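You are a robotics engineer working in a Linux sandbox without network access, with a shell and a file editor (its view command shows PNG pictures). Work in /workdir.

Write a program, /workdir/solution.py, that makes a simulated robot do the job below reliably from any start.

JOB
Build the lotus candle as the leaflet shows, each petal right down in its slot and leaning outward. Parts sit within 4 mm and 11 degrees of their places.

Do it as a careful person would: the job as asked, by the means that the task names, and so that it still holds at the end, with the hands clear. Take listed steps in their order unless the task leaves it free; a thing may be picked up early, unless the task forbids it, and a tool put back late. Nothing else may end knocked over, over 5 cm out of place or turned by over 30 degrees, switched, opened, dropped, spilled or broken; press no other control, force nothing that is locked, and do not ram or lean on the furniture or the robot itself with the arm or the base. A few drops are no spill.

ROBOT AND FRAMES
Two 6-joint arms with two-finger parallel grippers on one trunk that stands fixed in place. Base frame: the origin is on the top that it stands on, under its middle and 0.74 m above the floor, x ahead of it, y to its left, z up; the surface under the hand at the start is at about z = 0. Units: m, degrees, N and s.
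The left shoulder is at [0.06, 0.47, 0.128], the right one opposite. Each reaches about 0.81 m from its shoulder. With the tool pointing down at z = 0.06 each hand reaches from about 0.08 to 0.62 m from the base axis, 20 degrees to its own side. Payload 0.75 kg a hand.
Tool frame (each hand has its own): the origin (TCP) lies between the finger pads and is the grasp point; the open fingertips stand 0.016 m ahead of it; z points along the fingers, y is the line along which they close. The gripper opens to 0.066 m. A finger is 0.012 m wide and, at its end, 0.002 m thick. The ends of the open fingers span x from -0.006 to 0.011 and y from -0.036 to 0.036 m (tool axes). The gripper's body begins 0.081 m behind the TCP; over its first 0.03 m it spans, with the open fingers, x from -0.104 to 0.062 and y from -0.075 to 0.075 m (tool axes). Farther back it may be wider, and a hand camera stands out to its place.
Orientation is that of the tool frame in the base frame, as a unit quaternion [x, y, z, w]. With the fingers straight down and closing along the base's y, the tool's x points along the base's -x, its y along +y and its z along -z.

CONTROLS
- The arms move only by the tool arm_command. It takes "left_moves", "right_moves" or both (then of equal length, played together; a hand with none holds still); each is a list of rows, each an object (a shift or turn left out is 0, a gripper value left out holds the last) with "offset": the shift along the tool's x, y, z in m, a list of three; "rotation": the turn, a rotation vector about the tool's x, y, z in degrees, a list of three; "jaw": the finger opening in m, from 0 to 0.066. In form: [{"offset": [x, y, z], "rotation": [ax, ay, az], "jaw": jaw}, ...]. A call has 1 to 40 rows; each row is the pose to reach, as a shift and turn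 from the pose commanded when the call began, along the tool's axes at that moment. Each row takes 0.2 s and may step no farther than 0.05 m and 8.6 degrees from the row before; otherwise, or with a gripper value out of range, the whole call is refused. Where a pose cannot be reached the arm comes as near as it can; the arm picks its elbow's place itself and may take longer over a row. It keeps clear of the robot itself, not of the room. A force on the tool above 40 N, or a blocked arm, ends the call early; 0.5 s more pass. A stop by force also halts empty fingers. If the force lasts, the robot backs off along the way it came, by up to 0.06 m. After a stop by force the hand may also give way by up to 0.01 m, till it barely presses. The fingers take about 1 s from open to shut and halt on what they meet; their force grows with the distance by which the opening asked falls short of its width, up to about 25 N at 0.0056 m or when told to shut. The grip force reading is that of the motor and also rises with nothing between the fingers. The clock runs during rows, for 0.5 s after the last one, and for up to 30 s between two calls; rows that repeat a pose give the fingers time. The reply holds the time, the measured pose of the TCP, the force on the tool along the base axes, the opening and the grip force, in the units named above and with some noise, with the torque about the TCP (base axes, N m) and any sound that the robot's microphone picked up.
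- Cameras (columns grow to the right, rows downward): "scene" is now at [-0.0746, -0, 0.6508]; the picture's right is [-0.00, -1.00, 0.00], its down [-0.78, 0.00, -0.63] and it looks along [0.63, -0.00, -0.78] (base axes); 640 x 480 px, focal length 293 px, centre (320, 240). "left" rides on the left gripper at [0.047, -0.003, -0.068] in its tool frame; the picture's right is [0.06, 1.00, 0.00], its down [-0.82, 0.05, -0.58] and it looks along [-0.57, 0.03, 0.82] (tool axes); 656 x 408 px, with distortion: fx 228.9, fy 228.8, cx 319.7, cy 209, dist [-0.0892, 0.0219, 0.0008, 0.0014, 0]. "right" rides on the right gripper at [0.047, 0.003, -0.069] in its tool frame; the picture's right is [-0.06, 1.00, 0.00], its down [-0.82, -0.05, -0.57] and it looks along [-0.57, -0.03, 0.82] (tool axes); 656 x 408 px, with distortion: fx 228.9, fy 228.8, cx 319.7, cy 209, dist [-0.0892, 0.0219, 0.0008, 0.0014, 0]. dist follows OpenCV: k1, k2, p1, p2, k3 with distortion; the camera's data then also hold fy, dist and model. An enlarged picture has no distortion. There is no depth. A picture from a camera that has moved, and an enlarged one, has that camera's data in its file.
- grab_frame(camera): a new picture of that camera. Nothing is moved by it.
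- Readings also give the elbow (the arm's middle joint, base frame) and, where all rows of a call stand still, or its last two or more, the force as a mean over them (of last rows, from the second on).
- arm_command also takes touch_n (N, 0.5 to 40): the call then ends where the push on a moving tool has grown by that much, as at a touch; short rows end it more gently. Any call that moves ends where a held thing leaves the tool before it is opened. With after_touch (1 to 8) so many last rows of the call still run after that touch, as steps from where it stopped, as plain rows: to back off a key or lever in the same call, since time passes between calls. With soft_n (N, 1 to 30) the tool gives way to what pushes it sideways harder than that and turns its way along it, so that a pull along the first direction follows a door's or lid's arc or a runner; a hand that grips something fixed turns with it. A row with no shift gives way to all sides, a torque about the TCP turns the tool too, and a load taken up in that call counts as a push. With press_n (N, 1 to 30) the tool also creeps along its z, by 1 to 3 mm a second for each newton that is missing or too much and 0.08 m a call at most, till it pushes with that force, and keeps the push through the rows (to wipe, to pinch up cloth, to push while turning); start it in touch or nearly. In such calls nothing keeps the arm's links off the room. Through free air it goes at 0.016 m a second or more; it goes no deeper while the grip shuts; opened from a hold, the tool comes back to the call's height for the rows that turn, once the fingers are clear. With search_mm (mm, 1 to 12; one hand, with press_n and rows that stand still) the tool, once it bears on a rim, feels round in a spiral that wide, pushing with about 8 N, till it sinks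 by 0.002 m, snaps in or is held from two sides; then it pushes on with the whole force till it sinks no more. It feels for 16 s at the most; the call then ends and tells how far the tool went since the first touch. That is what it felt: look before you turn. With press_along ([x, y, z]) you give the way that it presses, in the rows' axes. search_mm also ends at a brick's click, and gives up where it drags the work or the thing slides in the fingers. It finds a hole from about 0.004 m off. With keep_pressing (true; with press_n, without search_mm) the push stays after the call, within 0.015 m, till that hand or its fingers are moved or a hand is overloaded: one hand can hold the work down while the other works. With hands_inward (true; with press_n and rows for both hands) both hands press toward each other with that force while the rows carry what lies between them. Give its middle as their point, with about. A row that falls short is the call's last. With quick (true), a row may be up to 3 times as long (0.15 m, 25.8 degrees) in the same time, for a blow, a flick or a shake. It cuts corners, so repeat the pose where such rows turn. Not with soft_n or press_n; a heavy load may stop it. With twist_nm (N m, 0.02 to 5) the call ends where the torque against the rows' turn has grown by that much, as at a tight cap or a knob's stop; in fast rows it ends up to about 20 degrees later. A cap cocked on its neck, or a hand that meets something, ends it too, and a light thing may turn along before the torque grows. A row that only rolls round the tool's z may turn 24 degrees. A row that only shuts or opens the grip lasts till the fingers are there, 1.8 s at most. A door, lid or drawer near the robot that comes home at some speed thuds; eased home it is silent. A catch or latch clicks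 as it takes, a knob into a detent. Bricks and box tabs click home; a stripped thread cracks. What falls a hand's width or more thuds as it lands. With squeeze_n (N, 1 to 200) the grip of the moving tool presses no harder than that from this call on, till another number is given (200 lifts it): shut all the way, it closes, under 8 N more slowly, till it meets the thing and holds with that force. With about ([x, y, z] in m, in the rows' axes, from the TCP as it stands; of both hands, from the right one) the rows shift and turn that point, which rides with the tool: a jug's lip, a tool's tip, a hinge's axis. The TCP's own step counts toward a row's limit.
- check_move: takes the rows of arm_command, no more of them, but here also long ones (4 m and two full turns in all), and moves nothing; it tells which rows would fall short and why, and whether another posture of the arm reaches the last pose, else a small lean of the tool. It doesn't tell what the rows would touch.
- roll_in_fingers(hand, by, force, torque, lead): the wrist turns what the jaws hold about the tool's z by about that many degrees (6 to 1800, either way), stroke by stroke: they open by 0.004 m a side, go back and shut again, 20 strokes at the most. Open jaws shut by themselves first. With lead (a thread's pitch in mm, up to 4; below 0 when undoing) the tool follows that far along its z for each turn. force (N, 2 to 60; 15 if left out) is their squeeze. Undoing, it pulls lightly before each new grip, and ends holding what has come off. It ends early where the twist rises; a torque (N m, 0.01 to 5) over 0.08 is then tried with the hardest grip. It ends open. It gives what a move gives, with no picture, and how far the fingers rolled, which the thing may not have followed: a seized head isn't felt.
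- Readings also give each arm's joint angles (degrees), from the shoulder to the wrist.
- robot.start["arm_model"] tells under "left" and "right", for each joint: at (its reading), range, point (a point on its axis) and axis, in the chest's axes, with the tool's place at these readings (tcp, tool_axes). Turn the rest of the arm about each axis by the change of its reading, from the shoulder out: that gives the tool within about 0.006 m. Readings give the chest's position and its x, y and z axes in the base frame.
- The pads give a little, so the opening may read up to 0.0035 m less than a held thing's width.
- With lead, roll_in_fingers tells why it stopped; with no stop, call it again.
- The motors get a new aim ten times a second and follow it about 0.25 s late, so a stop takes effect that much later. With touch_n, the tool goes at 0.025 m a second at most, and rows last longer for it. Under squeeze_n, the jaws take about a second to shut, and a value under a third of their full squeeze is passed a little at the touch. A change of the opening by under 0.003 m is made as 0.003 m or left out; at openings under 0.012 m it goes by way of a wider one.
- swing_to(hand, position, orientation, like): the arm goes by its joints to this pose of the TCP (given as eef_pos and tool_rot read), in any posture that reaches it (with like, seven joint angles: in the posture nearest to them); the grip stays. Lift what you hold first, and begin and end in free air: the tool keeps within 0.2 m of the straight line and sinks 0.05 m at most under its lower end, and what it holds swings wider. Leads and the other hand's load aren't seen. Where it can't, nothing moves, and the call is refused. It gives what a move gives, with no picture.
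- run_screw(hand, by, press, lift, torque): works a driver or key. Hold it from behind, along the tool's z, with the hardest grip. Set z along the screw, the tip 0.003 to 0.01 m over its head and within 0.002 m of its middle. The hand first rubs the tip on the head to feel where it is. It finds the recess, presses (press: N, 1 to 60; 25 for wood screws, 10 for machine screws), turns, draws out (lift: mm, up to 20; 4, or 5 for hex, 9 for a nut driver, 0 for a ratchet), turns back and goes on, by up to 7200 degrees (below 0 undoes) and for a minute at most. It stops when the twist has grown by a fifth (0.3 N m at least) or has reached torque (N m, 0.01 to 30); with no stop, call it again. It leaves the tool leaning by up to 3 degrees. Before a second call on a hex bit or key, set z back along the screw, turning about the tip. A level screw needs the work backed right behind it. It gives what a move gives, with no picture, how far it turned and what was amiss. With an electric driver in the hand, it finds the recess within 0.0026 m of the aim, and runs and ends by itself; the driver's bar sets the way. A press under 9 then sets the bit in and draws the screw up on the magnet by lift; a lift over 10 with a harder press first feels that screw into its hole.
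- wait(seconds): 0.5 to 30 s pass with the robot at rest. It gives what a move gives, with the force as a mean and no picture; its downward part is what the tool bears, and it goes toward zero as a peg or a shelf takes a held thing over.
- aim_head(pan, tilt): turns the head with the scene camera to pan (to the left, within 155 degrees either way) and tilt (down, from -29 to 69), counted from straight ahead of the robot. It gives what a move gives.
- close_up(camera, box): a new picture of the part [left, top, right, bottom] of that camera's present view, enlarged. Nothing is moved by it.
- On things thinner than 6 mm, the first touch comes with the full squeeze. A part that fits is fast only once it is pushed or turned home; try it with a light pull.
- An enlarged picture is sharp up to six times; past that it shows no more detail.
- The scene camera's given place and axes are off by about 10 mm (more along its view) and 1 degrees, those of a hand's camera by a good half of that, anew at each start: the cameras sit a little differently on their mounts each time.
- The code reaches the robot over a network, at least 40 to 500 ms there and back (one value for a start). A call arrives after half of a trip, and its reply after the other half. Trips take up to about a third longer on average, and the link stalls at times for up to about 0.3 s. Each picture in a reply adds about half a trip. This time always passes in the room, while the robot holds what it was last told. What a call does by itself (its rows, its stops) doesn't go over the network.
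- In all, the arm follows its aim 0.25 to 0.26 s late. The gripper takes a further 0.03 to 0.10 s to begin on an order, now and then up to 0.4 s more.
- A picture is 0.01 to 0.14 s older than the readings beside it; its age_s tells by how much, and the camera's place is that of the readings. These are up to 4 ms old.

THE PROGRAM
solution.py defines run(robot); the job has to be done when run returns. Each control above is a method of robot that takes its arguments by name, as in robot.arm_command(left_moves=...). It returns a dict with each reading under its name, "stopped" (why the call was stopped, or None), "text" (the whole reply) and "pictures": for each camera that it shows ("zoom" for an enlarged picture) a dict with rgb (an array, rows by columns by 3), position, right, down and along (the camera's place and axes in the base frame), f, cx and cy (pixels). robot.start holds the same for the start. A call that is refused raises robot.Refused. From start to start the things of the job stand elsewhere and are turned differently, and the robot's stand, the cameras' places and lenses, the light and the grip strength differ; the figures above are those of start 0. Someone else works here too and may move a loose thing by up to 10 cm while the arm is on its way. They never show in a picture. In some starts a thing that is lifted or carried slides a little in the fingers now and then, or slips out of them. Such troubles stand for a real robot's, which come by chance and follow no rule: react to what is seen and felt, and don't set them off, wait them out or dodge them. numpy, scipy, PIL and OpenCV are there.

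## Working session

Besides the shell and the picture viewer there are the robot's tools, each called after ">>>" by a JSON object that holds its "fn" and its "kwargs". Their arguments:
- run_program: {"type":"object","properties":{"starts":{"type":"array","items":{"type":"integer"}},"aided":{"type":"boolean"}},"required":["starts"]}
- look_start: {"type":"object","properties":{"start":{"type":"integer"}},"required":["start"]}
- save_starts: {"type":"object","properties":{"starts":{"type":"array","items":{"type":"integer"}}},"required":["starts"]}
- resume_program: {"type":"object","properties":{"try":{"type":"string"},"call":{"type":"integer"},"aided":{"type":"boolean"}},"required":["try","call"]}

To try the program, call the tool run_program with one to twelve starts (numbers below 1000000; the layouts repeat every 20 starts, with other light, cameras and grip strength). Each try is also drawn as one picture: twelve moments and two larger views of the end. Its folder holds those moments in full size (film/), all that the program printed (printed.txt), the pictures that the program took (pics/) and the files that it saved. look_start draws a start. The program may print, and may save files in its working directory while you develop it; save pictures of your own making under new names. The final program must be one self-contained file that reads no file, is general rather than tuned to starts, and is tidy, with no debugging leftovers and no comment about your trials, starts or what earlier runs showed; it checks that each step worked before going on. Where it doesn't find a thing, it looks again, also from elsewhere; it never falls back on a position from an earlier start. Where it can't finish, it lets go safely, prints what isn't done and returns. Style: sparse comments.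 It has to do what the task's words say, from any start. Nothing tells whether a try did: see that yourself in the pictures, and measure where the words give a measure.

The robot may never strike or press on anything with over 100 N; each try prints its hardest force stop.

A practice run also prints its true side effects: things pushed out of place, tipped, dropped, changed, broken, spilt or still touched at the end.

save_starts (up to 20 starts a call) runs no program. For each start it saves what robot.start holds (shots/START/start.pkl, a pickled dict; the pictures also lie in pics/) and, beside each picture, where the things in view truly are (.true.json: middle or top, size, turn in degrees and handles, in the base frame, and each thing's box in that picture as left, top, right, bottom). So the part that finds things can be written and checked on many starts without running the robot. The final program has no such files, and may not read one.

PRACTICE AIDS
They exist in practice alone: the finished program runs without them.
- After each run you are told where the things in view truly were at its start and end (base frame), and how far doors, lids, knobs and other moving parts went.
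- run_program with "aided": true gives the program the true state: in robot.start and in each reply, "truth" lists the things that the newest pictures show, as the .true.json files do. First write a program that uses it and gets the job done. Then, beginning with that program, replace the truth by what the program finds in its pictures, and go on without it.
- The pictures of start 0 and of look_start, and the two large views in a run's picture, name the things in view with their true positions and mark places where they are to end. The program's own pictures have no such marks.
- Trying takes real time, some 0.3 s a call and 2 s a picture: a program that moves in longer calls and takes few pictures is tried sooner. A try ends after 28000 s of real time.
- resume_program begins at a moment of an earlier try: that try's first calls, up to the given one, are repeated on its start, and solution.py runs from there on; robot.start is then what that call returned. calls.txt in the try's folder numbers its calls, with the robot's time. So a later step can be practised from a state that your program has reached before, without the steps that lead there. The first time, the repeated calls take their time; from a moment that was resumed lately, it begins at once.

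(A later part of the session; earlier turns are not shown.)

```bash
cd /workdir && cat src/find.py src/eyes.py
```

```text
# ---------------------------------------------------------------- finding things in pictures

def patches(mask):
    """The mask's connected patches, largest first."""
    count, labels, stats, _ = cv2.connectedComponentsWithStats(mask.astype(np.uint8))
    for label in 1 + np.argsort(-stats[1:, cv2.CC_STAT_AREA])[:60]:
        x, y, w, h, _ = stats[label]
        yield np.argwhere(labels[y:y + h, x:x + w] == label)[:, ::-1] + [x, y]


def on_table(point, inside=0.0):
    half_width = 0.6 if point[0] > 0.12 else 0.5
    return -0.14 + inside < point[0] < 0.76 - inside and abs(point[1]) < half_width - inside


def area_of(view, pixels, z):
    point = view.on_level(pixels.mean(0), z)
    return point, len(pixels) / view.scale(point) ** 2


def spot_base(view):
    """Roughly where the green of the base is, or None."""
    green = cv2.morphologyEx((view.share("green") > 0.6).astype(np.uint8), cv2.MORPH_OPEN, disc(1))
    paler = view.rgb[..., 1] > 60
    for pixels in patches(cv2.morphologyEx(green * paler, cv2.MORPH_CLOSE, disc(int(view.f / 50)))):
        point, area = area_of(view, pixels, 0.035)
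        if on_table(point) and 0.003 < area < 0.04:
            return point * [1, 1, 0]
    return None


def fit_base(model, view, guess, turns, reach):
    """The best fit of the base, turned from the guess by one of the angles and shifted by up to reach (mm)."""
    tries = sorted((slide(model, view, guess @ rz(angle * DEG), reach) for angle in turns), key=lambda t: -t[1])
    reaches = [r for r in (8, 6, 6, 5, 4, 3, 2, 1.5, 1, 0.6, 0.4) if r <= reach / 2]
    return max((align(model, [view], pose, Prior(pose, 20, 6), reaches) for pose, _ in tries[:3]), key=lambda f: f.score)


def level_prior(pose, mm, degrees, frame=None):
    return Prior(pose, [mm, mm, 0.3], [0.2, 0.2, degrees], frame)


def find_racks(view):
    racks = []
    wood = cv2.morphologyEx((view.share("wood") > 0.5).astype(np.uint8), cv2.MORPH_OPEN, disc(2))
    for pixels in patches(wood):
        point, area = area_of(view, pixels, RACK_TOP)
        if on_table(point) and 0.008 < area < 0.07:
            plan = view.on_level(pixels, RACK_TOP)[:, :2] / MM
            centre, _, angle = cv2.minAreaRect(plan.astype(np.float32))
            pose = shift(*np.array(centre) * MM) @ rz(angle * DEG)
            fit = align(RACK, [view], pose, level_prior(pose, 30, 15), [20, 14, 10, 6, 4, 2, 1.5])
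            if fit.score > 0.35:
                racks.append(fit.pose)
    return racks


def find_leaflet(view, base):
    pose, score = shift(base[0, 3] + 0.22, base[1, 3]), 0.0
    for step, count, reach in [(6, 6, 160), (2, 3, 25), (0.7, 3, 6)]:
        tries = [slide(LEAFLET, view, pose @ rz(i * step * DEG), reach) for i in range(-count, count + 1)]
        pose, score = max(tries, key=lambda t: t[1])
    return pose if score > 0.12 else None


def outline_points(shape, view, pose):
    corners = view.project(shape.corners, pose)
    zoom = 60 / max(np.ptp(corners, axis=(0, 1)).max(), 1)
    origin = corners.min((0, 1))
    inner = cv2.erode(shape.draw((corners - origin) * zoom + 2, (65, 65)), disc(1))
    return (np.argwhere(inner)[:, ::-1] - 2) / zoom + origin


def filling(shape, view, pose):
    """The share of the silhouette that has the shape's colour."""
    inside = outline_points(shape, view, pose)
    inside = inside[view.shows(inside)]
    return float(np.mean(view.read(view.share(shape.kind), inside) > 0.4)) if len(inside) > 10 else 0.0


def foot_hidden(shape, view, pose):
    """Whether something else shows where the lowest part of the shape should."""
    upper = shape.draw(view.project(np.maximum(shape.corners, [-1, -1, 8 * MM]), pose), view.covered.shape)
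    foot = cv2.erode(shape.mask(view, pose), disc(2)) > (upper | view.covered)
    return foot.sum() > 30 and np.mean(view.share(shape.kind)[foot] > 0.4) < 0.42


class Finder:
    """Explains the patches of one colour in a view by poses of the shape."""

    cell = 1.5 * MM

    def __init__(self, view, shape, room, known):
        self.view, self.shape, self.room = view, shape, room
        self.floor = room.floor(0.0)
        colour = cv2.morphologyEx((view.share(shape.kind) > 0.5).astype(np.uint8), cv2.MORPH_OPEN, disc(1))
        self.image = colour.astype(np.float32) * 2 - 1
        self.image[view.covered > 0] = 0
        if room.leaflet is not None and room.behind_leaflet(view.pose[:3, 3]) < 0:
            self.image[view.hull(apply(room.leaflet, LEAFLET.points)) > 0] = 0
        for part in known:
            self.explain(part.shape, part.pose, 2.5)

    def explain(self, shape, pose, rim):
        reach = int(rim * MM * self.view.scale(pose[:3, 3]) + 0.5)
        hidden = cv2.dilate(shape.mask(self.view, pose), disc(min(max(reach, 1), 12))) > 0
        self.image[hidden & (self.image > 0)] = 0

    def anchors(self):
        """The thickest points of the unexplained patches, thickest first."""
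        depth = cv2.distanceTransform((self.image > 0).astype(np.uint8), cv2.DIST_L2, 3)
        for pixels in patches(self.image > 0):
            point, area = area_of(self.view, pixels, 0.02)
            thick = depth[pixels[:, 1], pixels[:, 0]]
            if on_table(point) and 1.5e-4 < area < 0.012 and thick.max() > 2.5 * MM * self.view.scale(point):
                yield pixels[thick.argmax()].astype(float)

    def over_base(self, point):
        return norm((point - self.room.base[:3, 3])[:2]) < TIERS[0][0]

    def families(self, anchor):
        """Groups of trial poses, each with whether it stands in a slot and whether it is free to tilt."""
        shape, point = self.shape, self.view.on_level(anchor, 0.03)
        turned = [rz(angle * DEG) for angle in range(0, 360, 15)]
        for rack in self.room.racks if shape.kind in RINGS else []:
            if np.abs(apply(inv(rack), point)[:2]).max() < 0.125:
                stands = [rz(heading(rack) + i * 90 * DEG) @ ry(shape.lean) for i in range(4)]
                yield [shape.resting(T, RACK_FLOOR) for T in stands], True, False
        seats = [self.room.seat(slot) for slot in self.room.free_slots(shape.kind)] if self.over_base(point) else []
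        if seats:
            yield [shift(z=seat[2, 3]) @ rz(heading(seat)) @ ry(shape.lean) for seat in seats], True, False
        around = self.floor.at(self.view.on_level(anchor, 0.015) + circle(12) * 0.02)
        levels = sorted({float(around.min()), float(min(around.max(), TIERS[-1][1]))})
        yield [shape.resting(T @ ry(pitch), z) for T in turned for pitch in shape.flat for z in levels], False, False
        tips = [rz(2 * math.pi * i / n) @ rx(angle * DEG) @ rz(-2 * math.pi * i / n)
                for angle, n in ((22, 6), (45, 8), (70, 10)) for i in range(n)]
        yield [shape.resting(T @ tip @ ry(pitch), sum(levels) / len(levels))
               for T in turned[::2] for tip in tips for pitch in shape.flat], False, True

    def best_poses(self, anchor, trials, count):
        view, shape = self.view, self.shape
        step = self.cell * view.scale(view.on_level(anchor, 0.02))
        half, play = 38, 14
        line = np.arange(-half - play, half + play + 1) * step
        grid = anchor + np.stack(np.meshgrid(line, line), -1)
        crop = view.read(self.image, grid) * view.shows(grid)
        ranked = []
        for trial in trials:
            centre = apply(trial, shape.cloud).mean(0)
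            pose = moved(trial, view.on_level(anchor, centre[2]) - centre)
            inside = shape.draw((view.project(shape.corners, pose) - anchor) / step + half, (2 * half + 1,) * 2)
            template = 1.5 * inside.astype(np.float32) - 0.5 * cv2.dilate(inside, disc(2)).astype(np.float32)
            _, score, _, place = cv2.minMaxLoc(cv2.matchTemplate(crop, template, cv2.TM_CCORR))
            goal = view.on_level(anchor + (np.array(place) - play) * step, centre[2])
            ranked.append((score, moved(trial, goal - centre)))
        chosen = []
        for _, pose in sorted(ranked, key=lambda t: -t[0]):
            if len(chosen) < count and all(gap(pose, other)[1] > 28 * DEG for other in chosen):
                chosen.append(pose)
        return chosen

    def fit(self, pose, sunk, free, views):
        shape = self.shape
        frame = shift(*apply(pose, shape.middle))
        prior = Prior(pose, 12, 20, frame) if free else Prior(pose, [12, 12, 1], [1, 1, 15], frame)
        with shape.above(shape.depth + MM if sunk else -1):
            fit = align(shape, views, pose, prior, [8, 6, 4, 3, 2, 1.5, 1, 0.6][0 if free else 2:])
            if len(views) == 2:
                a, b = (align(shape, [view], fit.pose, Prior(fit.pose, 3, 2, frame), [3, 2, 1, 0.6]) for view in views)
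                far, turned = gap(a.pose @ shift(*shape.middle), b.pose @ shift(*shape.middle))
                score = (a.score + b.score) / 2 - max(far / (10 * MM) - 0.4, 0) - max(turned / (20 * DEG) - 0.2, 0)
                if score > fit.score:
                    fit.pose, fit.score = blend(a.pose, b.pose, 0.5), score
        fit.score *= np.mean([filling(shape, view, fit.pose) for view in views]) / (0.85 if sunk else 1)
        return fit

    def rate(self, pose, sunk, free, views):
        """The part fitted from that pose on, and its score, which is lower if it floats or sinks in."""
        fit = self.fit(pose, sunk, free, views)
        points = apply(fit.pose, self.shape.cloud)
        height = 0.0 if sunk else np.percentile(points[:, 2] - self.floor.at(points), 3)
        score = fit.score - 0.05 * free - 20 * max(-height - 3 * MM, 0) - 5 * max(height - 6 * MM, 0)
        return Part(self.shape, fit.pose, sunk and not self.over_base(fit.pose[:3, 3])), score

    def part_at(self, anchor, views, enough):
        """The part that fits best there, and its score."""
        found = [(None, 0.0)]
        for trials, sunk, free in self.families(anchor):
            poses = self.best_poses(anchor, trials, 1 if sunk else 6 if free else 3)
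            found += [self.rate(pose, sunk, free, views) for pose in poses]
            found.sort(key=lambda pair: -pair[1])
            if found[0][1] > enough:
                return found[0]
        found += [self.rate(part.pose @ flip, False, True, views)
                  for part, _ in found[:2] if part for flip in self.shape.flips]
        return max(found, key=lambda pair: pair[1])

    def parts(self):
        found = []
        for _ in range(24):
            anchor = next(self.anchors(), None)
            if anchor is None:
                break
            part, score = self.part_at(anchor, [self.view], 0.72)
            if score > 0.3:
                found.append((part, score))
                self.explain(part.shape, part.pose, 3)
            reach = int(14 * MM * self.view.scale(self.view.on_level(anchor, 0.02)))
            cv2.circle(self.image, tuple(anchor.astype(int)), reach, 0.0, -1)
        return found


# ---------------------------------------------------------------- taking and reading pictures

FINGER_MASK = stack([(16, -4, 8, 0, 2), (-38, -25, 21, 3.5, 24), (-50, -29, 29, 3.5, 27)])
BALL = unit(np.array([p for p in itertools.product((-1, 0, 1), repeat=3) if any(p)], float))
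NAMES = {"blue": "blue petal", "pink": "pink petal", "white": "white petal", "wax": "candle"}
NEEDED = {"blue": 8, "pink": 6, "white": 4, "wax": 1}


@contextmanager
def covering(view, masks):
    """Hides those parts of the view for a while."""
    before = view.covered
    view.covered = before.copy()
    for mask in masks:
        view.covered |= cv2.dilate(mask, disc(3))
    try:
        yield
    finally:
        view.covered = before


def distance_to(view, part):
    return norm(part.middle - view.pose[:3, 3])


class Flower:
    """The base and what is seated in it, as one rigid model."""

    def __init__(self, model, room):
        self.model = model
        self.members = [(part.shape, inv(room.base) @ part.pose) for part in room.seated.values()]

    def outline(self, view, pose):
        blue = [shape.rim(view, pose @ T)[1:] for shape, T in self.members if shape.kind == "blue"]
        if len(blue) < 4:
            return self.model.outline(view, pose)
        return *(np.vstack(column) for column in zip(*blue)), view.share("blue")

    def match(self, view, pose, reach, fine):
        found = []
        eye = apply(inv(pose), view.pose[:3, 3])
        with covering(view, []):
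            for shape, T in sorted(self.members, key=lambda member: norm(apply(member[1], member[0].middle) - eye)):
                with shape.above(shape.depth + MM):
                    found.append(shape.match(view, pose @ T, reach, fine))
                found[-1].points = apply(T, found[-1].points)
                view.covered |= shape.mask(view, pose @ T)
            edges = self.model.match(view, pose, reach, fine)
        for name in ("points", "normals", "weights", "targets"):
            setattr(edges, name, np.concatenate([getattr(one, name) for one in found + [edges]]))
        return edges


class Eyes:
    def __init__(self, link, room):
        self.link, self.room = link, room
        self.model = BaseModel()
        self.head = link.robot.start["pictures"]["scene"]
        self.correction = np.eye(4)
        self.cast = self.overview = None
        self.phantoms = []

    def zoom(self, camera, box):
        return self.link.call("close_up", camera=camera, box=[int(edge) for edge in box])["pictures"]["zoom"]

    def zoom_on(self, camera, picture, middle, radius):
        size = np.array(picture["rgb"].shape[1::-1])
        half = size * min(max(radius / size[1], 0.085), 0.5)
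        corner = np.clip(middle - half, 0, size - 2 * half)
        return self.zoom(camera, np.r_[corner, corner + 2 * half])

    def scene(self):
        """The head camera's whole view, at twice its size."""
        h, w = np.array(self.head["rgb"].shape[:2]) // 2
        tiles = [[self.zoom("scene", [x, y, x + w, y + h]) for x in (0, w)] for y in (0, h)]
        picture = dict(tiles[0][0], rgb=np.vstack([np.hstack([tile["rgb"] for tile in row]) for row in tiles]))
        cast = rough_cast(picture["rgb"]) if self.cast is None else self.cast
        self.overview = View(picture, given_pose(picture) @ self.correction, cast)
        return self.overview

    def scene_at(self, point, radius, arm=None):
        """The head camera's view of what lies within radius of the point, with that arm covered."""
        scene = self.overview
        ratio = self.head["f"] / scene.f
        picture = self.zoom_on("scene", self.head, scene.project(point) * ratio, radius * scene.scale(point) * ratio)
        view = View(picture, scene.pose, scene.cast)
        if arm:
            joints = [T[:3, 3] + BALL * 45 * MM for T in arm.kin.frames(arm.q)[1:5]]
            hand = apply(arm.pose, np.vstack([HAND_POINTS, finger_points(arm.opening)]))
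            for points in (hand, np.vstack(joints[:2]), np.vstack(joints[1:])):
                view.cover(points)
        return view

    def hand(self, arm, point, radius, holding=False):
        """A hand camera's view of what lies within radius of the point, with the fingers covered."""
        whole = self.link.robot.start["pictures"][arm.side]
        local = apply(inv(arm.pose @ arm.mount), point)
        depth = max(local[2], 0.02)
        ideal = local[:2] / depth
        bent = ideal / (1 - whole["dist"][0] * (ideal @ ideal))
        picture = self.zoom_on(arm.side, whole, bent * whole["f"] + [whole["cx"], whole["cy"]], radius / depth * whole["f"])
        view = View(picture, arm.pose @ arm.mount, arm.cast, arm.read)
        for finger in both_sides(FINGER_MASK.reshape(-1, 3), arm.opening):
            view.cover(apply(arm.pose, finger[finger[:, 0] > 0] if holding else finger))
        if self.room.behind_leaflet(point) * self.room.behind_leaflet(view.pose[:3, 3]) < 0:
            view.cover(apply(self.room.leaflet, LEAFLET.points))
        view.covered = cv2.dilate(view.covered, disc(2))
        return view

    def masks(self, view, parts):
        ahead = inv(view.pose)
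        return [part.shape.mask(view, part.pose) for part in parts if apply(ahead, part.middle)[2] > 0.04]

    def in_front(self, view, part):
        """Masks of the other parts that hide this one or would be taken for it."""
        return self.masks(view, [other for other in self.room.parts if other is not part and (
            other.shape is part.shape or distance_to(view, other) < distance_to(view, part))])

    def fit_part(self, view, part, prior, reaches, sunk=False):
        shape = part.shape
        with covering(view, self.in_front(view, part)), shape.above(shape.depth + MM if sunk else -1):
            fit = align(shape, [view], prior.pose, prior, reaches)
            fit.score *= min(1.0, filling(shape, view, fit.pose) / 0.7)
        return fit

    def fit_slots(self, view):
        """The base as a hand camera sees it, by its free slots and its rim."""
        self.model.filled = set(self.room.seated)
        prior = Prior(self.room.base, [3, 3, 2], 0.5)
        with covering(view, self.masks(view, self.room.parts)):
            return align(self.model, [view], prior.pose, prior, [3, 2, 2, 1, 1, 0.6, 0.6, 0.4, 0.4])

    def fit_flower(self, view, guess, turns, reach):
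        self.model.filled = set(self.room.seated)
        flower = Flower(self.model, self.room)
        tries = sorted((slide(flower, view, guess @ rz(angle * DEG), reach) for angle in turns), key=lambda t: -t[1])
        return max((align(flower, [view], pose, Prior(pose, [10, 10, 1], [0.3, 0.3, 5]), [5, 4, 3, 2, 1.5, 1, 0.6])
                    for pose, _ in tries[:3]), key=lambda fit: fit.score)

    def base_in_place(self, arm):
        """Whether that hand's camera, or else the head's, shows the base about where it was."""
        middle = self.room.base[:3, 3] + [0, 0, 0.035]
        for look in (lambda: self.hand(arm, middle, 0.1), lambda: self.scene_at(middle, 0.13, arm)):
            fit = self.fit_flower(look(), self.room.base, [0], 5)
            if fit.score > 0.45 and fit.count > 40:
                far, turned = gap(self.room.base, levelled(fit.pose))
                if far > 2.5 * MM or turned > 1.5 * DEG:
                    self.room.move_base(levelled(fit.pose))
                return True
        return False

    def identify(self, views, shape, point):
        """The part of that shape near the point, as these hand views show it, or None."""
        room = self.room
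        for i, rack in enumerate(room.racks):
            if np.abs(apply(inv(rack), point)[:2]).max() < 0.16:
                with ExitStack() as hiding:
                    for view in views:
                        hiding.enter_context(covering(view, self.masks(view, room.parts)))
                    room.racks[i] = align(RACK, views, rack, level_prior(rack, 2, 0.5), [4, 3, 2, 1.5]).pose
        best, top = None, 0.52
        for view in views:
            finder = Finder(view, shape, room, room.parts)
            for anchor in sorted(finder.anchors(), key=lambda anchor: norm(anchor - view.project(point)))[:2]:
                part, score = finder.part_at(anchor, views, 0.85) if top < 0.7 else (None, 0.0)
                if score > top:
                    best, top = part, score
        if best and not best.racked and not room.slot_of(best):
            best.pose = room.settled(best, finder.fit(best.pose, False, True, views).pose)
        if best:
            best.examined = True
        return best

    def sight_base(self):
        """The scene, and the bare base as it shows there; the head turns if it must."""
        for pan in (None, 25, -25):
            if pan is not None:
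                self.link.call("aim_head", pan=pan, tilt=50)
            scene = self.scene()
            spot = spot_base(scene)
            if spot is not None:
                close = self.scene_at(spot + [0, 0, 0.03], 0.125)
                fit = fit_base(self.model, close, shift(*spot), range(-90, 90, 6), 20)
                if fit.score > 0.45:
                    scene.cast = self.cast = self.model.colour_cast(close, fit.pose)
                    scene.shares.clear()
                    return scene, fit.pose
        raise Trouble("the base is not in sight")

    def anchor(self, scene, seen, base):
        """Corrects the head camera's pose so that the base, as seen, comes to lie at its true place."""
        corrected = base @ inv(seen) @ scene.pose
        self.correction = self.correction @ inv(scene.pose) @ corrected
        scene.pose, self.room.base = corrected, base

    def track_base(self, scene):
        """Follows the base if it has been moved."""
        base = self.room.base
        fit = self.fit_flower(self.scene_at(base[:3, 3] + [0, 0, 0.04], 0.13), base, [0], 4)
        if fit.score < 0.5:
            guesses = [self.fit_flower(scene, base, range(-20, 21, 10), 120).pose[:3, 3], spot_base(scene)]
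            for spot in (spot for spot in guesses if spot is not None and fit.score < 0.5):
                close = self.scene_at(spot + [0, 0, 0.04], 0.15)
                again = self.fit_flower(close, on_floor(*spot[:2], heading(base)), range(-42, 43, 6), 30)
                fit = max(fit, again, key=lambda one: one.score)
        if fit.score < 0.35:
            raise Trouble("the base is not in sight")
        if norm(fit.pose[:2, 3] - base[:2, 3]) > 1.5 * MM or abs(wrap(heading(fit.pose) - heading(base))) > DEG:
            self.room.move_base(levelled(fit.pose))

    def still_seated(self, view):
        """Frees the slots whose parts do not show in them."""
        for part in list(self.room.seated.values()):
            nearer = [other for other in self.room.parts if distance_to(view, other) < distance_to(view, part)]
            with covering(view, self.masks(view, nearer)):
                inside = outline_points(part.shape, view, part.pose)
                if view.shows(inside).mean() > 0.25 and filling(part.shape, view, part.pose) < 0.35:
                    self.room.parts.remove(part)

    def missed(self, part):
        """How often such a part has been looked for in vain at its place."""
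        return sum(other.shape is part.shape and norm(other.middle - part.middle) < 0.02 for other in self.phantoms)

    def adopt(self, part):
        """Adds a part that has been found; one that stands right in a free slot counts as seated."""
        part.slot = self.room.slot_of(part)
        self.room.parts.append(part)

    def survey(self):
        """Finds everything anew; the arms must be out of the way."""
        room, scene = self.room, self.scene()
        self.track_base(scene)
        room.racks = find_racks(scene) or room.racks
        if room.seated:
            self.still_seated(self.scene_at(room.base[:3, 3] + [0, 0, 0.05], 0.13))
        earlier, room.parts = room.parts, list(room.seated.values())
        for kind, shape in SHAPES.items():
            wanted = NEEDED[kind] - sum(slot[0] == kind for slot in room.seated)
            found = Finder(scene, shape, room, room.seated.values()).parts() if wanted else []
            real = [(part, score) for part, score in found if self.missed(part) < (4 if score > 0.6 else 1)]
            for part, _ in sorted(real, key=lambda pair: -pair[1])[:wanted]:
                near = [old for old in earlier if old.shape is shape and norm(old.middle - part.middle) < 0.02]
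                part.failures = max([old.failures for old in near], default=0)
                same = [old for old in near if old.examined and not old.slot and gap(old.pose, part.pose)[1] < 15 * DEG
                        and norm((old.middle - part.middle)[:2]) < 6 * MM]
                room.parts.append(same[0] if same else part)
        room.clutter = 0.0
```

```bash
cd /workdir && cat src/plan.py src/route.py
```

```text
# ---------------------------------------------------------------- planning

DOWN = ry(math.pi)
STANDOFF, HOVER = 40 * MM, 30 * MM
WIDE, NARROW, FORK = 13 * MM, 6 * MM, 13 * MM
BEST_PITCH = -10
DETOUR = 4.0
DOUBT = 30 * MM


class Grip:
    """The tool's pose in a part's frame, with the two points that the pads touch."""

    def __init__(self, pose, contacts, cost, slack=WIDE):
        self.pose, self.contacts, self.cost = pose, contacts, cost
        self.width = norm(contacts[0] - contacts[1])
        self.opening = self.width + slack

    def at(self, pose, slack=WIDE):
        return Grip(pose, self.contacts, self.cost, slack)

    @property
    def pitch(self):
        return math.atan2(-self.pose[0, 2], -self.pose[2, 2])

    @property
    def sees_foot(self):
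        """Whether the camera looks at the part's inner side, as it must for seating."""
        return self.pose[0, 0] < 0 and -56 * DEG < self.pitch < 16 * DEG and self.pose[2, 3] > 25 * MM

    def spare(self):
        """How far the contacts lie inside the pads' edges."""
        x, _, z = apply(inv(self.pose), self.contacts).T
        return float(np.minimum(FINGERTIP - z, pad_half_width(z) - np.abs(x - PAD_MIDDLE)).min())


def pad_half_width(z):
    return 6 * MM + 0.27 * (FINGERTIP - z)


def skews_of(shape):
    """Turns of the closing line: about the tab, across it, in the blade's plane and out of it."""
    skews = [np.zeros(3)]
    if shape.kind in RINGS:
        lying = ry(shape.rest)
        for axis, angles in [([0, 0, 1], (10, 20)), ([1, 0, 0], (11, 22)), (lying[2, :3], (8, 16, 23)), (lying[0, :3], (16,))]:
            skews += [np.array(axis) * side * angle * DEG for angle in angles for side in (1, -1)]
    return skews


def grips_of(shape):
    grips = []
    for rank, (site, half, depth) in enumerate(shape.sites):
        contacts = site + np.outer([1, -1], [0, half, 0])
        for pitch, skew, flip in itertools.product(range(-180, 180, 10), skews_of(shape), (0, math.pi)):
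            pose = to_pose(np.r_[site, skew]) @ ry(pitch * DEG) @ DOWN @ rz(flip) @ shift(-PAD_MIDDLE, 0, -depth)
            grip = Grip(pose, contacts, (norm(skew) / (14 * DEG)) ** 2 + rank)
            x, y, z = apply(inv(grip.pose), shape.cloud).T
            between = (z < FINGERTIP) & (np.abs(x - PAD_MIDDLE) < pad_half_width(z))
            if np.abs(y[between]).max() < half + 1.2 * MM and z.min() > -60 * MM and grip.spare() > 2 * MM:
                grips.append(grip)
    return sorted(grips, key=lambda grip: grip.cost)


GRIPS = {kind: grips_of(shape) for kind, shape in SHAPES.items()}
SEATING_GRIPS = {kind: [grip for grip in grips if grip.sees_foot] for kind, grips in GRIPS.items()}


def leans(angles):
    """Upright, and tipped by each of these angles (degrees) to eight sides."""
    return [np.eye(4)] + [rz(i * 45 * DEG) @ rx(angle * DEG) @ rz(-i * 45 * DEG) for angle in angles for i in range(8)]


def arm_points(arm, q):
    """Points along the underside of the forearm."""
    frames = arm.kin.frames(q)
    line = np.linspace(frames[2][:3, 3], frames[4][:3, 3], 12)
    return (line[:, None] + circle(6) * 30 * MM - [0, 0, 30 * MM]).reshape(-1, 3)


def folds_onto_itself(arm, q):
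    if q[4] < 90 * DEG:
        return False
    frames = arm.kin.frames(q)
    x, y, z = apply(inv(frames[4] @ ry(-q[4])) @ frames[-1], HAND_POINTS[HAND_POINTS[:, 2] > -0.145]).T
    return bool(np.any((x < 0) & (np.hypot(y, z) < 40 * MM)))


def leeway(arm, q, opening=JAW_OPEN):
    """The hand's room toward the foot of its own arm; with less than DOUBT the robot may hold it back."""
    points = apply(arm.kin.forward(q - arm.offset), np.vstack([HAND_POINTS, finger_points(opening)]))
    return np.linalg.norm(points - arm.kin.shoulder + [0, 0, 0.1], axis=1).min() - 97 * MM


class Hop:
    """One arm takes a part from the pose source by that grip, for a slot or for the table."""

    def __init__(self, cost, arm, part, source, grip, slot=None):
        self.cost, self.arm, self.part, self.source, self.grip, self.slot = cost, arm, part, source, grip, slot
        self.goal = slot
        self.tries = 0


class Planner:
    """Chooses grips and places in the room as it is now. A lenient one keeps smaller margins."""

    def __init__(self, room, arms, lenient=False):
        self.room, self.arms = room, arms
        self.margin = (1.2 if lenient else 4) * DEG
        self.body_gap = (0 if lenient else 4) * MM
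        self.grow = (0 if lenient else 2) * MM
        self.floor = room.floor(self.grow)
        self.known = {}

    def remember(self, key, compute):
            self.known[key] = compute()

    def maps(self, without):
        """The heights without that part: as they are, and with room to spare."""
        def compute():
            heights = self.room.heights(without, self.grow)
            return heights, heights.grown(4 * MM)

        return self.remember(("maps", without), compute)

    def strain(self, arm, tool, grip, rise, without):
        """The cost of having the hand there and of leaving along its axis or straight up."""
        q = arm.solve(tool, self.margin)
        if q is None or folds_onto_itself(arm, q):
            return NEVER
        exits = [tool @ shift(z=-STANDOFF), moved(tool, [0, 0, rise])]
        postures = [q] + [arm.kin.inverse(T, q) for T in exits]
        if not all(arm.allows(p, self.margin) for p in postures):
            return NEVER
        room = min(leeway(arm, p, grip.opening) for p in postures[:2])
        if room < 4 * MM or any(far < 7 * MM and turned < 14 * DEG for far, turned in (gap(tool, T) for T in self.room.vain)):
            return NEVER
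        poses = [tool, tool @ shift(z=-STANDOFF / 2), exits[0]]
        tips = np.vstack([finger_points(grip.opening), finger_points(grip.width)])
        fingers = np.vstack([apply(T, tips) for T in poses])
        body = np.vstack([apply(T, HAND_POINTS) for T in poses] + [arm_points(arm, q)]) - [0, 0, self.body_gap + MM]
        tight, roomy = self.maps(without)
        if tight.clearance(fingers) < 0 or tight.clearance(body) < 0:
            return NEVER
        crowded = 0.7 * (roomy.clearance(fingers) < 0) + 0.7 * (roomy.clearance(body - [0, 0, 4 * MM]) < 0)
        stretched = max(0.0, 1 - (min(p[2] for p in postures) - 25 * DEG) / (25 * DEG))
        cramped = 4 * max(0.0, 1 - room / DOUBT) + 0.5 * max(0.0, 1 - arm.kin.margin(q - arm.offset) / (15 * DEG))
        return crowded + stretched + cramped

    def over_floor(self, tool, grip):
        """How far the tool must rise for its fingertips to clear what the part lies on."""
        tips = np.vstack([both_sides(FINGER[0], opening) for opening in (grip.width, grip.opening)]).reshape(-1, 3)
        return max(0.0, 0.7 * MM - self.floor.clearance(apply(tool, tips)))

    def pick(self, arm, part, grip, without):
        def compute():
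            best = None
            for slack, turned in itertools.product((WIDE, NARROW), part.shape.turns):
                source = part.pose @ turned
                tool = source @ grip.pose
                if tool[2, 2] > -0.45 or (best and slack == NARROW):
                    continue
                tool = moved(tool, [0, 0, self.over_floor(tool, grip.at(tool, slack))])
                fitted = grip.at(inv(source) @ tool, slack)
                spare = fitted.spare()
                if spare > 1.5 * MM:
                    cost = grip.cost * (1 if part.racked else 1.5) + max(0.0, 1 - spare / (4 * MM))
                    cost += self.strain(arm, tool, fitted, 25 * MM, without) + 1.5 * (slack == NARROW)
                    if cost < (best.cost if best else NEVER):
                        best = Hop(cost, arm, part, source, fitted)
            return best

        return self.remember(("pick", arm, part, grip), compute)

    def seating(self, arm, grip, slot, without=None):
        """The cost of seating a part held like that, and the best of its seats."""
        def compute():
            shape, seat = SHAPES[slot[0]], self.room.seat(slot)
            options = [(self.strain(arm, seat @ turned @ grip.pose, grip, HOVER + shape.depth, without), turned)
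                       for turned in shape.turns]
            cost, turned = min(options, key=lambda option: option[0])
            return cost + ((grip.pitch / DEG - BEST_PITCH) / 32) ** 2, turned

        return self.remember(("seat", arm, grip, slot), compute) if grip.sees_foot else (NEVER, None)

    def direct(self, part, slot, without):
        """The best hop that takes the part straight to the slot, or None."""
        best = None
        for grip, arm in itertools.product(SEATING_GRIPS[slot[0]], self.arms):
            limit = best.cost if best else NEVER
            if grip.cost < limit and grip.cost + self.seating(arm, grip, slot)[0] < limit:
                hop = self.pick(arm, part, grip, without)
                cost = hop.cost + self.seating(arm, grip, slot)[0] if hop else NEVER
                if cost < limit:
                    best = Hop(cost, arm, part, hop.source, hop.grip, slot)
        return best

    def openness(self, without):
        """How far each spot of the table is from whatever stands on it."""
        bare = (self.maps(without)[0].grid == 0).astype(np.uint8)
        return Heights(cv2.distanceTransform(bare, cv2.DIST_L2, 3) * MM)

    def from_shoulders(self, points):
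        return np.min([np.linalg.norm((points - shoulder)[..., :2], axis=-1) for shoulder in self.room.shoulders], 0)

    def free_spots(self, without):
        grid = np.array(list(itertools.product(np.arange(0.08, 0.5, 0.01), np.arange(-0.5, 0.5, 0.01), [0])))
        free = self.openness(without).at(grid) * (self.from_shoulders(grid) > 0.24)
        order = np.argsort(0.25 * np.abs(grid[:, 1]) - np.minimum(free, 0.09))
        spots = []
        for point in grid[order][free[order] > 48 * MM]:
            if len(spots) < 12 and all(norm(point - other) > 55 * MM for other in spots):
                spots.append(point)
        return spots

    def lyings(self, shape, without):
        """Free places on the table, each with such a part as it would lie there."""
        def compute():
            places = [shift(*spot) @ rz(yaw * DEG) for spot in self.free_spots(without) for yaw in range(0, 360, 30)]
            return [(place, Part(shape, place @ shape.resting(ry(shape.rest)))) for place in places]

        return self.remember(("lyings", shape, without), compute)

    def onward(self, lying, slots, without):
        hops = [self.direct(lying, slot, without) for slot in slots]
        return min([hop.cost for hop in hops if hop], default=3 * DETOUR + 5 * abs(lying.pose[1, 3]))

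    def rests(self, part, slots):
        """Free places, each with the cost of going on from there to one of the slots; best first."""
        def compute():
            found = [(self.onward(lying, slots, part), place) for place, lying in self.lyings(part.shape, part)]
            return sorted(found, key=lambda option: option[0])

        return self.remember(("rests", part, tuple(slots)), compute)

    def releases(self, shape, grip):
        """Poses over the origin in which a part held like that is let go, with their costs."""
        low, high = shape.upright
        for lean in (0, -15, 15, -30, 30, 50, 65, 80):
            pitch = shape.rest + lean * DEG
            if lean == 0 or low + 15 * DEG < pitch < high - 10 * DEG:
                pose = shape.resting(ry(pitch))
                tool = pose @ grip.pose
                tips = np.vstack([finger_points(opening) for opening in (grip.width, grip.opening)])
                drop = max(0.5 * MM, MM - apply(tool, tips)[:, 2].min(), 7 * MM - apply(tool, HAND_POINTS)[:, 2].min())
                if drop < 9 * MM and tool[2, 2] < -0.4:
                    yield abs(lean) / 25 + drop / (5 * MM), moved(pose, [0, 0, drop])

    def laying(self, arm, part, grip, slots, limit=NEVER):
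        """The cost of laying the part down and going on from there, and the pose to let it go in."""
        best = limit, None
        for cost, pose in sorted(self.releases(part.shape, grip), key=lambda option: option[0])[:2]:
            for onward, place in self.rests(part, slots):
                if cost + onward >= best[0]:
                    break
                total = cost + onward + self.strain(arm, place @ pose @ grip.pose, grip, STANDOFF, part)
                if total < best[0]:
                    best = total, place @ pose
        return best if best[1] is not None else (NEVER, None)

    def detour(self, part, slots):
        """The best hop that lays the part where it can be taken anew, or None."""
        options = []
        for grip, arm in itertools.product(GRIPS[part.shape.kind], self.arms):
            hop = self.pick(arm, part, grip, part)
            if hop:
                options += [(hop.cost + min(cost for cost, _ in ways), hop)
                            for ways in [list(self.releases(part.shape, hop.grip))] if ways]
        best = None
        for least, hop in sorted(options, key=lambda option: option[0])[:24]:
            limit = best.cost if best else NEVER
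            cost = hop.cost + self.laying(hop.arm, part, hop.grip, slots, limit - hop.cost)[0]
            if cost < limit:
                best = Hop(cost, hop.arm, part, hop.source, hop.grip)
        return best

    def slides(self, part):
        """The best level shift in each direction that the part is free to slide in; most open end first."""
        heights, openness = self.maps(part)[0], self.openness(part)
        points = apply(part.pose, part.shape.cloud)
        snagged = np.sum(points[:, 2] + 2 * MM < heights.at(points))
        found = []
        for way in circle(24):
            ends = []
            for far in np.arange(0.005, 0.16, 0.005):
                end = part.middle + way * far
                if np.sum(points[:, 2] + 2 * MM < heights.at(points + way * far)) > snagged + 3 or not on_table(end, 0.06):
                    break
                reach = self.from_shoulders(end)
                gain = min(openness.at(end), 0.05) + min(reach, 0.22) - max(reach - 0.45, 0) - 0.1 * far
                if far > 0.02:
                    ends.append((gain, way * far))
            found += sorted(ends, key=lambda option: -option[0])[:1]
        return [offset for _, offset in sorted(found, key=lambda option: -option[0])]

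    def push(self, part):
        """An arm, the tool pose with its fingertips behind the part, and the shift that pushes the part clear."""
        points = apply(part.pose, part.shape.cloud) - part.middle * [1, 1, 0]
        fork = Grip(np.eye(4), np.zeros((2, 3)), 0.0, FORK)
        tips = both_sides(FINGER[0], FORK).reshape(-1, 3)
        arms = [arm for arm in self.arms if norm(part.middle - arm.kin.shoulder) < 0.68]
        for offset in self.slides(part):
            way = unit(offset)
            lane = points[np.abs(np.cross(points, way)[:, 2]) < FORK]
            options = []
            for arm, lean, yaw in itertools.product(arms, leans((20, 40)), range(0, 360, 30)):
                tool = lean @ rz(yaw * DEG) @ DOWN @ shift(-PAD_MIDDLE, 0, -FINGERTIP)
                back = (lane @ way).min() - (apply(tool, tips) @ way).max() - 7 * MM
                tool = moved(tool, part.middle * [1, 1, 0] + way * back)
                tool = moved(tool, [0, 0, 2 * MM - self.floor.clearance(apply(tool, tips))])
                if apply(tool, tips)[:, 2].min() < lane[:, 2].max() - 1.5 * MM:
                    cost = self.strain(arm, tool, fork, STANDOFF, None) + tilt(lean) + abs(tool[:3, 1] @ way)
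                    if cost < NEVER:
                        options.append((cost, arm, tool))
            best = None
            for cost, arm, tool in sorted(options, key=lambda option: option[0])[:16]:
                steps = np.arange(0.01, norm(offset) + 0.012, 0.01)
                free = list(itertools.takewhile(
                    lambda far: self.strain(arm, moved(tool, way * far), fork, STANDOFF, part) < NEVER, steps))
                if len(free) > 2 and (best is None or free[-1] > norm(best[2]) + 0.025):
                    best = arm, tool, way * free[-1]
            if best:
                return best
        return None

    def next_hop(self, slots, later):
        """Shares the parts out among these slots and the later ones, and returns the easiest hop for these."""
        parts = [part for part in self.room.parts if part.shape.kind == slots[0][0] and not part.slot]
        if not parts:
            return None
        hops = [[self.direct(part, slot, part) for slot in slots + later] for part in parts]
        costs = np.array([[hop.cost if hop else NEVER for hop in row] for row in hops])
        for j in np.flatnonzero(costs.max(0) > DETOUR):
            samples = self.lyings(parts[0].shape, None)[:48]
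            relayed = min([self.onward(lying, [(slots + later)[j]], None) for _, lying in samples], default=3 * DETOUR)
            costs[:, j] = np.minimum(costs[:, j], DETOUR + relayed)
        costs += [[part.failures] for part in parts]
        costs[:, len(slots):] = 0.8 * costs[:, len(slots):] + 10
        for _, i, j in sorted((costs[i, j], i, j) for i, j in zip(*linear_sum_assignment(costs)) if j < len(slots)):
            hop = hops[i][j]
            if hop is None or hop.cost > DETOUR:
                other = self.detour(parts[i], [slots[j]])
                hop = other if other and (hop is None or other.cost + DETOUR / 2 < hop.cost) else hop
            if hop:
                hop.goal = slots[j]
                return hop
        direct = [hop for row in hops for hop in row[:len(slots)] if hop]
        others = direct or filter(None, (self.detour(part, slots) for part in parts))
        return min(others, key=lambda hop: hop.cost, default=None)


# ---------------------------------------------------------------- ways through the air

PARK = np.array([0, -25, 85, 0, 100, 0]) * DEG
CRUISE = 0.112
SIGHT = unit(np.array([0, -0.33, 1]))


class Router:
    """Finds ways for a hand, given with its load as points in the tool's frame."""

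    def __init__(self, arm, heights, points, margin):
        self.arm, self.points, self.margin = arm, points, margin
        self.tight, self.roomy = heights, heights.grown(margin)

    def clearance(self, heights, q):
        return heights.clearance(np.vstack([apply(self.arm.kin.forward(q), self.points), arm_points(self.arm, q)]))

    def clear(self, heights, a, b, least=0.0):
        far, turned = gap(self.arm.kin.forward(a), self.arm.kin.forward(b))
        postures = np.linspace(a, b, int(max(far / (6 * MM), np.abs(b - a).max() / (3 * DEG))) + 2)
        return all(self.clearance(heights, q) > least for start in range(8) for q in postures[start::8])

    def lifted(self, q, height, pull=0.0, swerve=0.0):
        """The posture with the hand's lowest point that high, drawn toward the shoulder or off that line."""
        kin = self.arm.kin
        T = kin.forward(q)
        inward = unit((kin.shoulder - kin.frames(q)[4][:3, 3]) * [1, 1, 0])
        offset = apply(rz(swerve), inward * pull) + [0, 0, max(height - apply(T, self.points)[:, 2].min(), 0.0)]
        for extra in (0, 0.01, 0.02, 0.035, 0.05, 0.08):
            high = kin.inverse(moved(T, offset + inward * extra), q)
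            if self.arm.allows(high, 0.5 * DEG) and not folds_onto_itself(self.arm, high):
                return high
        high = q.copy()
        while apply(kin.forward(high), self.points)[:, 2].min() < height and high[1] > -80 * DEG:
            high[1] -= 2 * DEG
        return high

    def exits(self, q):
        """High postures that the hand reaches from q without touching anything, the plainest first."""
        least = min(self.clearance(self.tight, q), 0.0) - 1.5 * MM
        sidesteps = [(0, 0)] + list(itertools.product((0.04, 0.1), np.array([0, 70, -70, 140, -140]) * DEG))
        for rise, (pull, swerve) in itertools.product((0, 0.03, 0.07, 0.14), sidesteps):
            high = self.lifted(q, CRUISE + rise, pull, swerve)
            if self.clearance(self.roomy, high) > 0 and self.clear(self.tight, q, high, least):
                if not pull or leeway(self.arm, high) > DOUBT:
                    yield high

    def retreat(self, highs):
        """One of these postures from which the arm can draw in, and the drawn-in posture."""
        for high in highs:
            drawn_in = np.r_[high[0], PARK[1:5], high[5]]
            if self.clear(self.roomy, high, drawn_in):
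                return [high, drawn_in]
        return None

    def way(self, goal):
        """The high postures by which the hand crosses over to the goal, or None."""
        for count in (1, 4, 50):
            firsts, lasts = (list(itertools.islice(self.exits(q), count)) for q in (self.arm.q, goal))
            for i, j in sorted(itertools.product(range(len(firsts)), range(len(lasts))), key=sum)[:150]:
                if self.clear(self.roomy, firsts[i], lasts[j]):
                    return [firsts[i], lasts[j]]
            out, back = (self.retreat(highs) if count > 1 else None for highs in (firsts, lasts))
            if out and back and self.clear(self.roomy, out[1], back[1]):
                return out + back[::-1]
        return None

    def viewpoints(self, point, distances, slant):
        """Postures in free air from which the camera sees the point, each with the direction of sight."""
        found = []
        for far, lean, yaw in itertools.product(distances, leans((18, 36)), range(0, 360, 20)):
            T = lean @ rz(yaw * DEG) @ DOWN
            camera = T @ self.arm.mount
            ray = camera[:3, :3] @ SIGHT
            T = moved(T, point - ray * far - camera[:3, 3])
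            q = self.arm.solve(T, 6 * DEG) if -ray[2] > math.cos(slant) else None
            if q is None or folds_onto_itself(self.arm, q) or self.clearance(self.roomy, q) < 0:
                continue
            if apply(T, self.points)[:, 2].min() > 2 * self.margin and leeway(self.arm, q) > DOUBT:
                found.append((q, ray))
        return found


def most_different(postures, count):
    spread = np.array(postures) * [1, 1, 1, 1.5, 1.5, 0.7]
    chosen = [0]
    while len(chosen) < min(count, len(postures)):
        chosen.append(int(np.min([np.linalg.norm(spread - spread[i], axis=1) for i in chosen], 0).argmax()))
    return [postures[i] for i in chosen]
```

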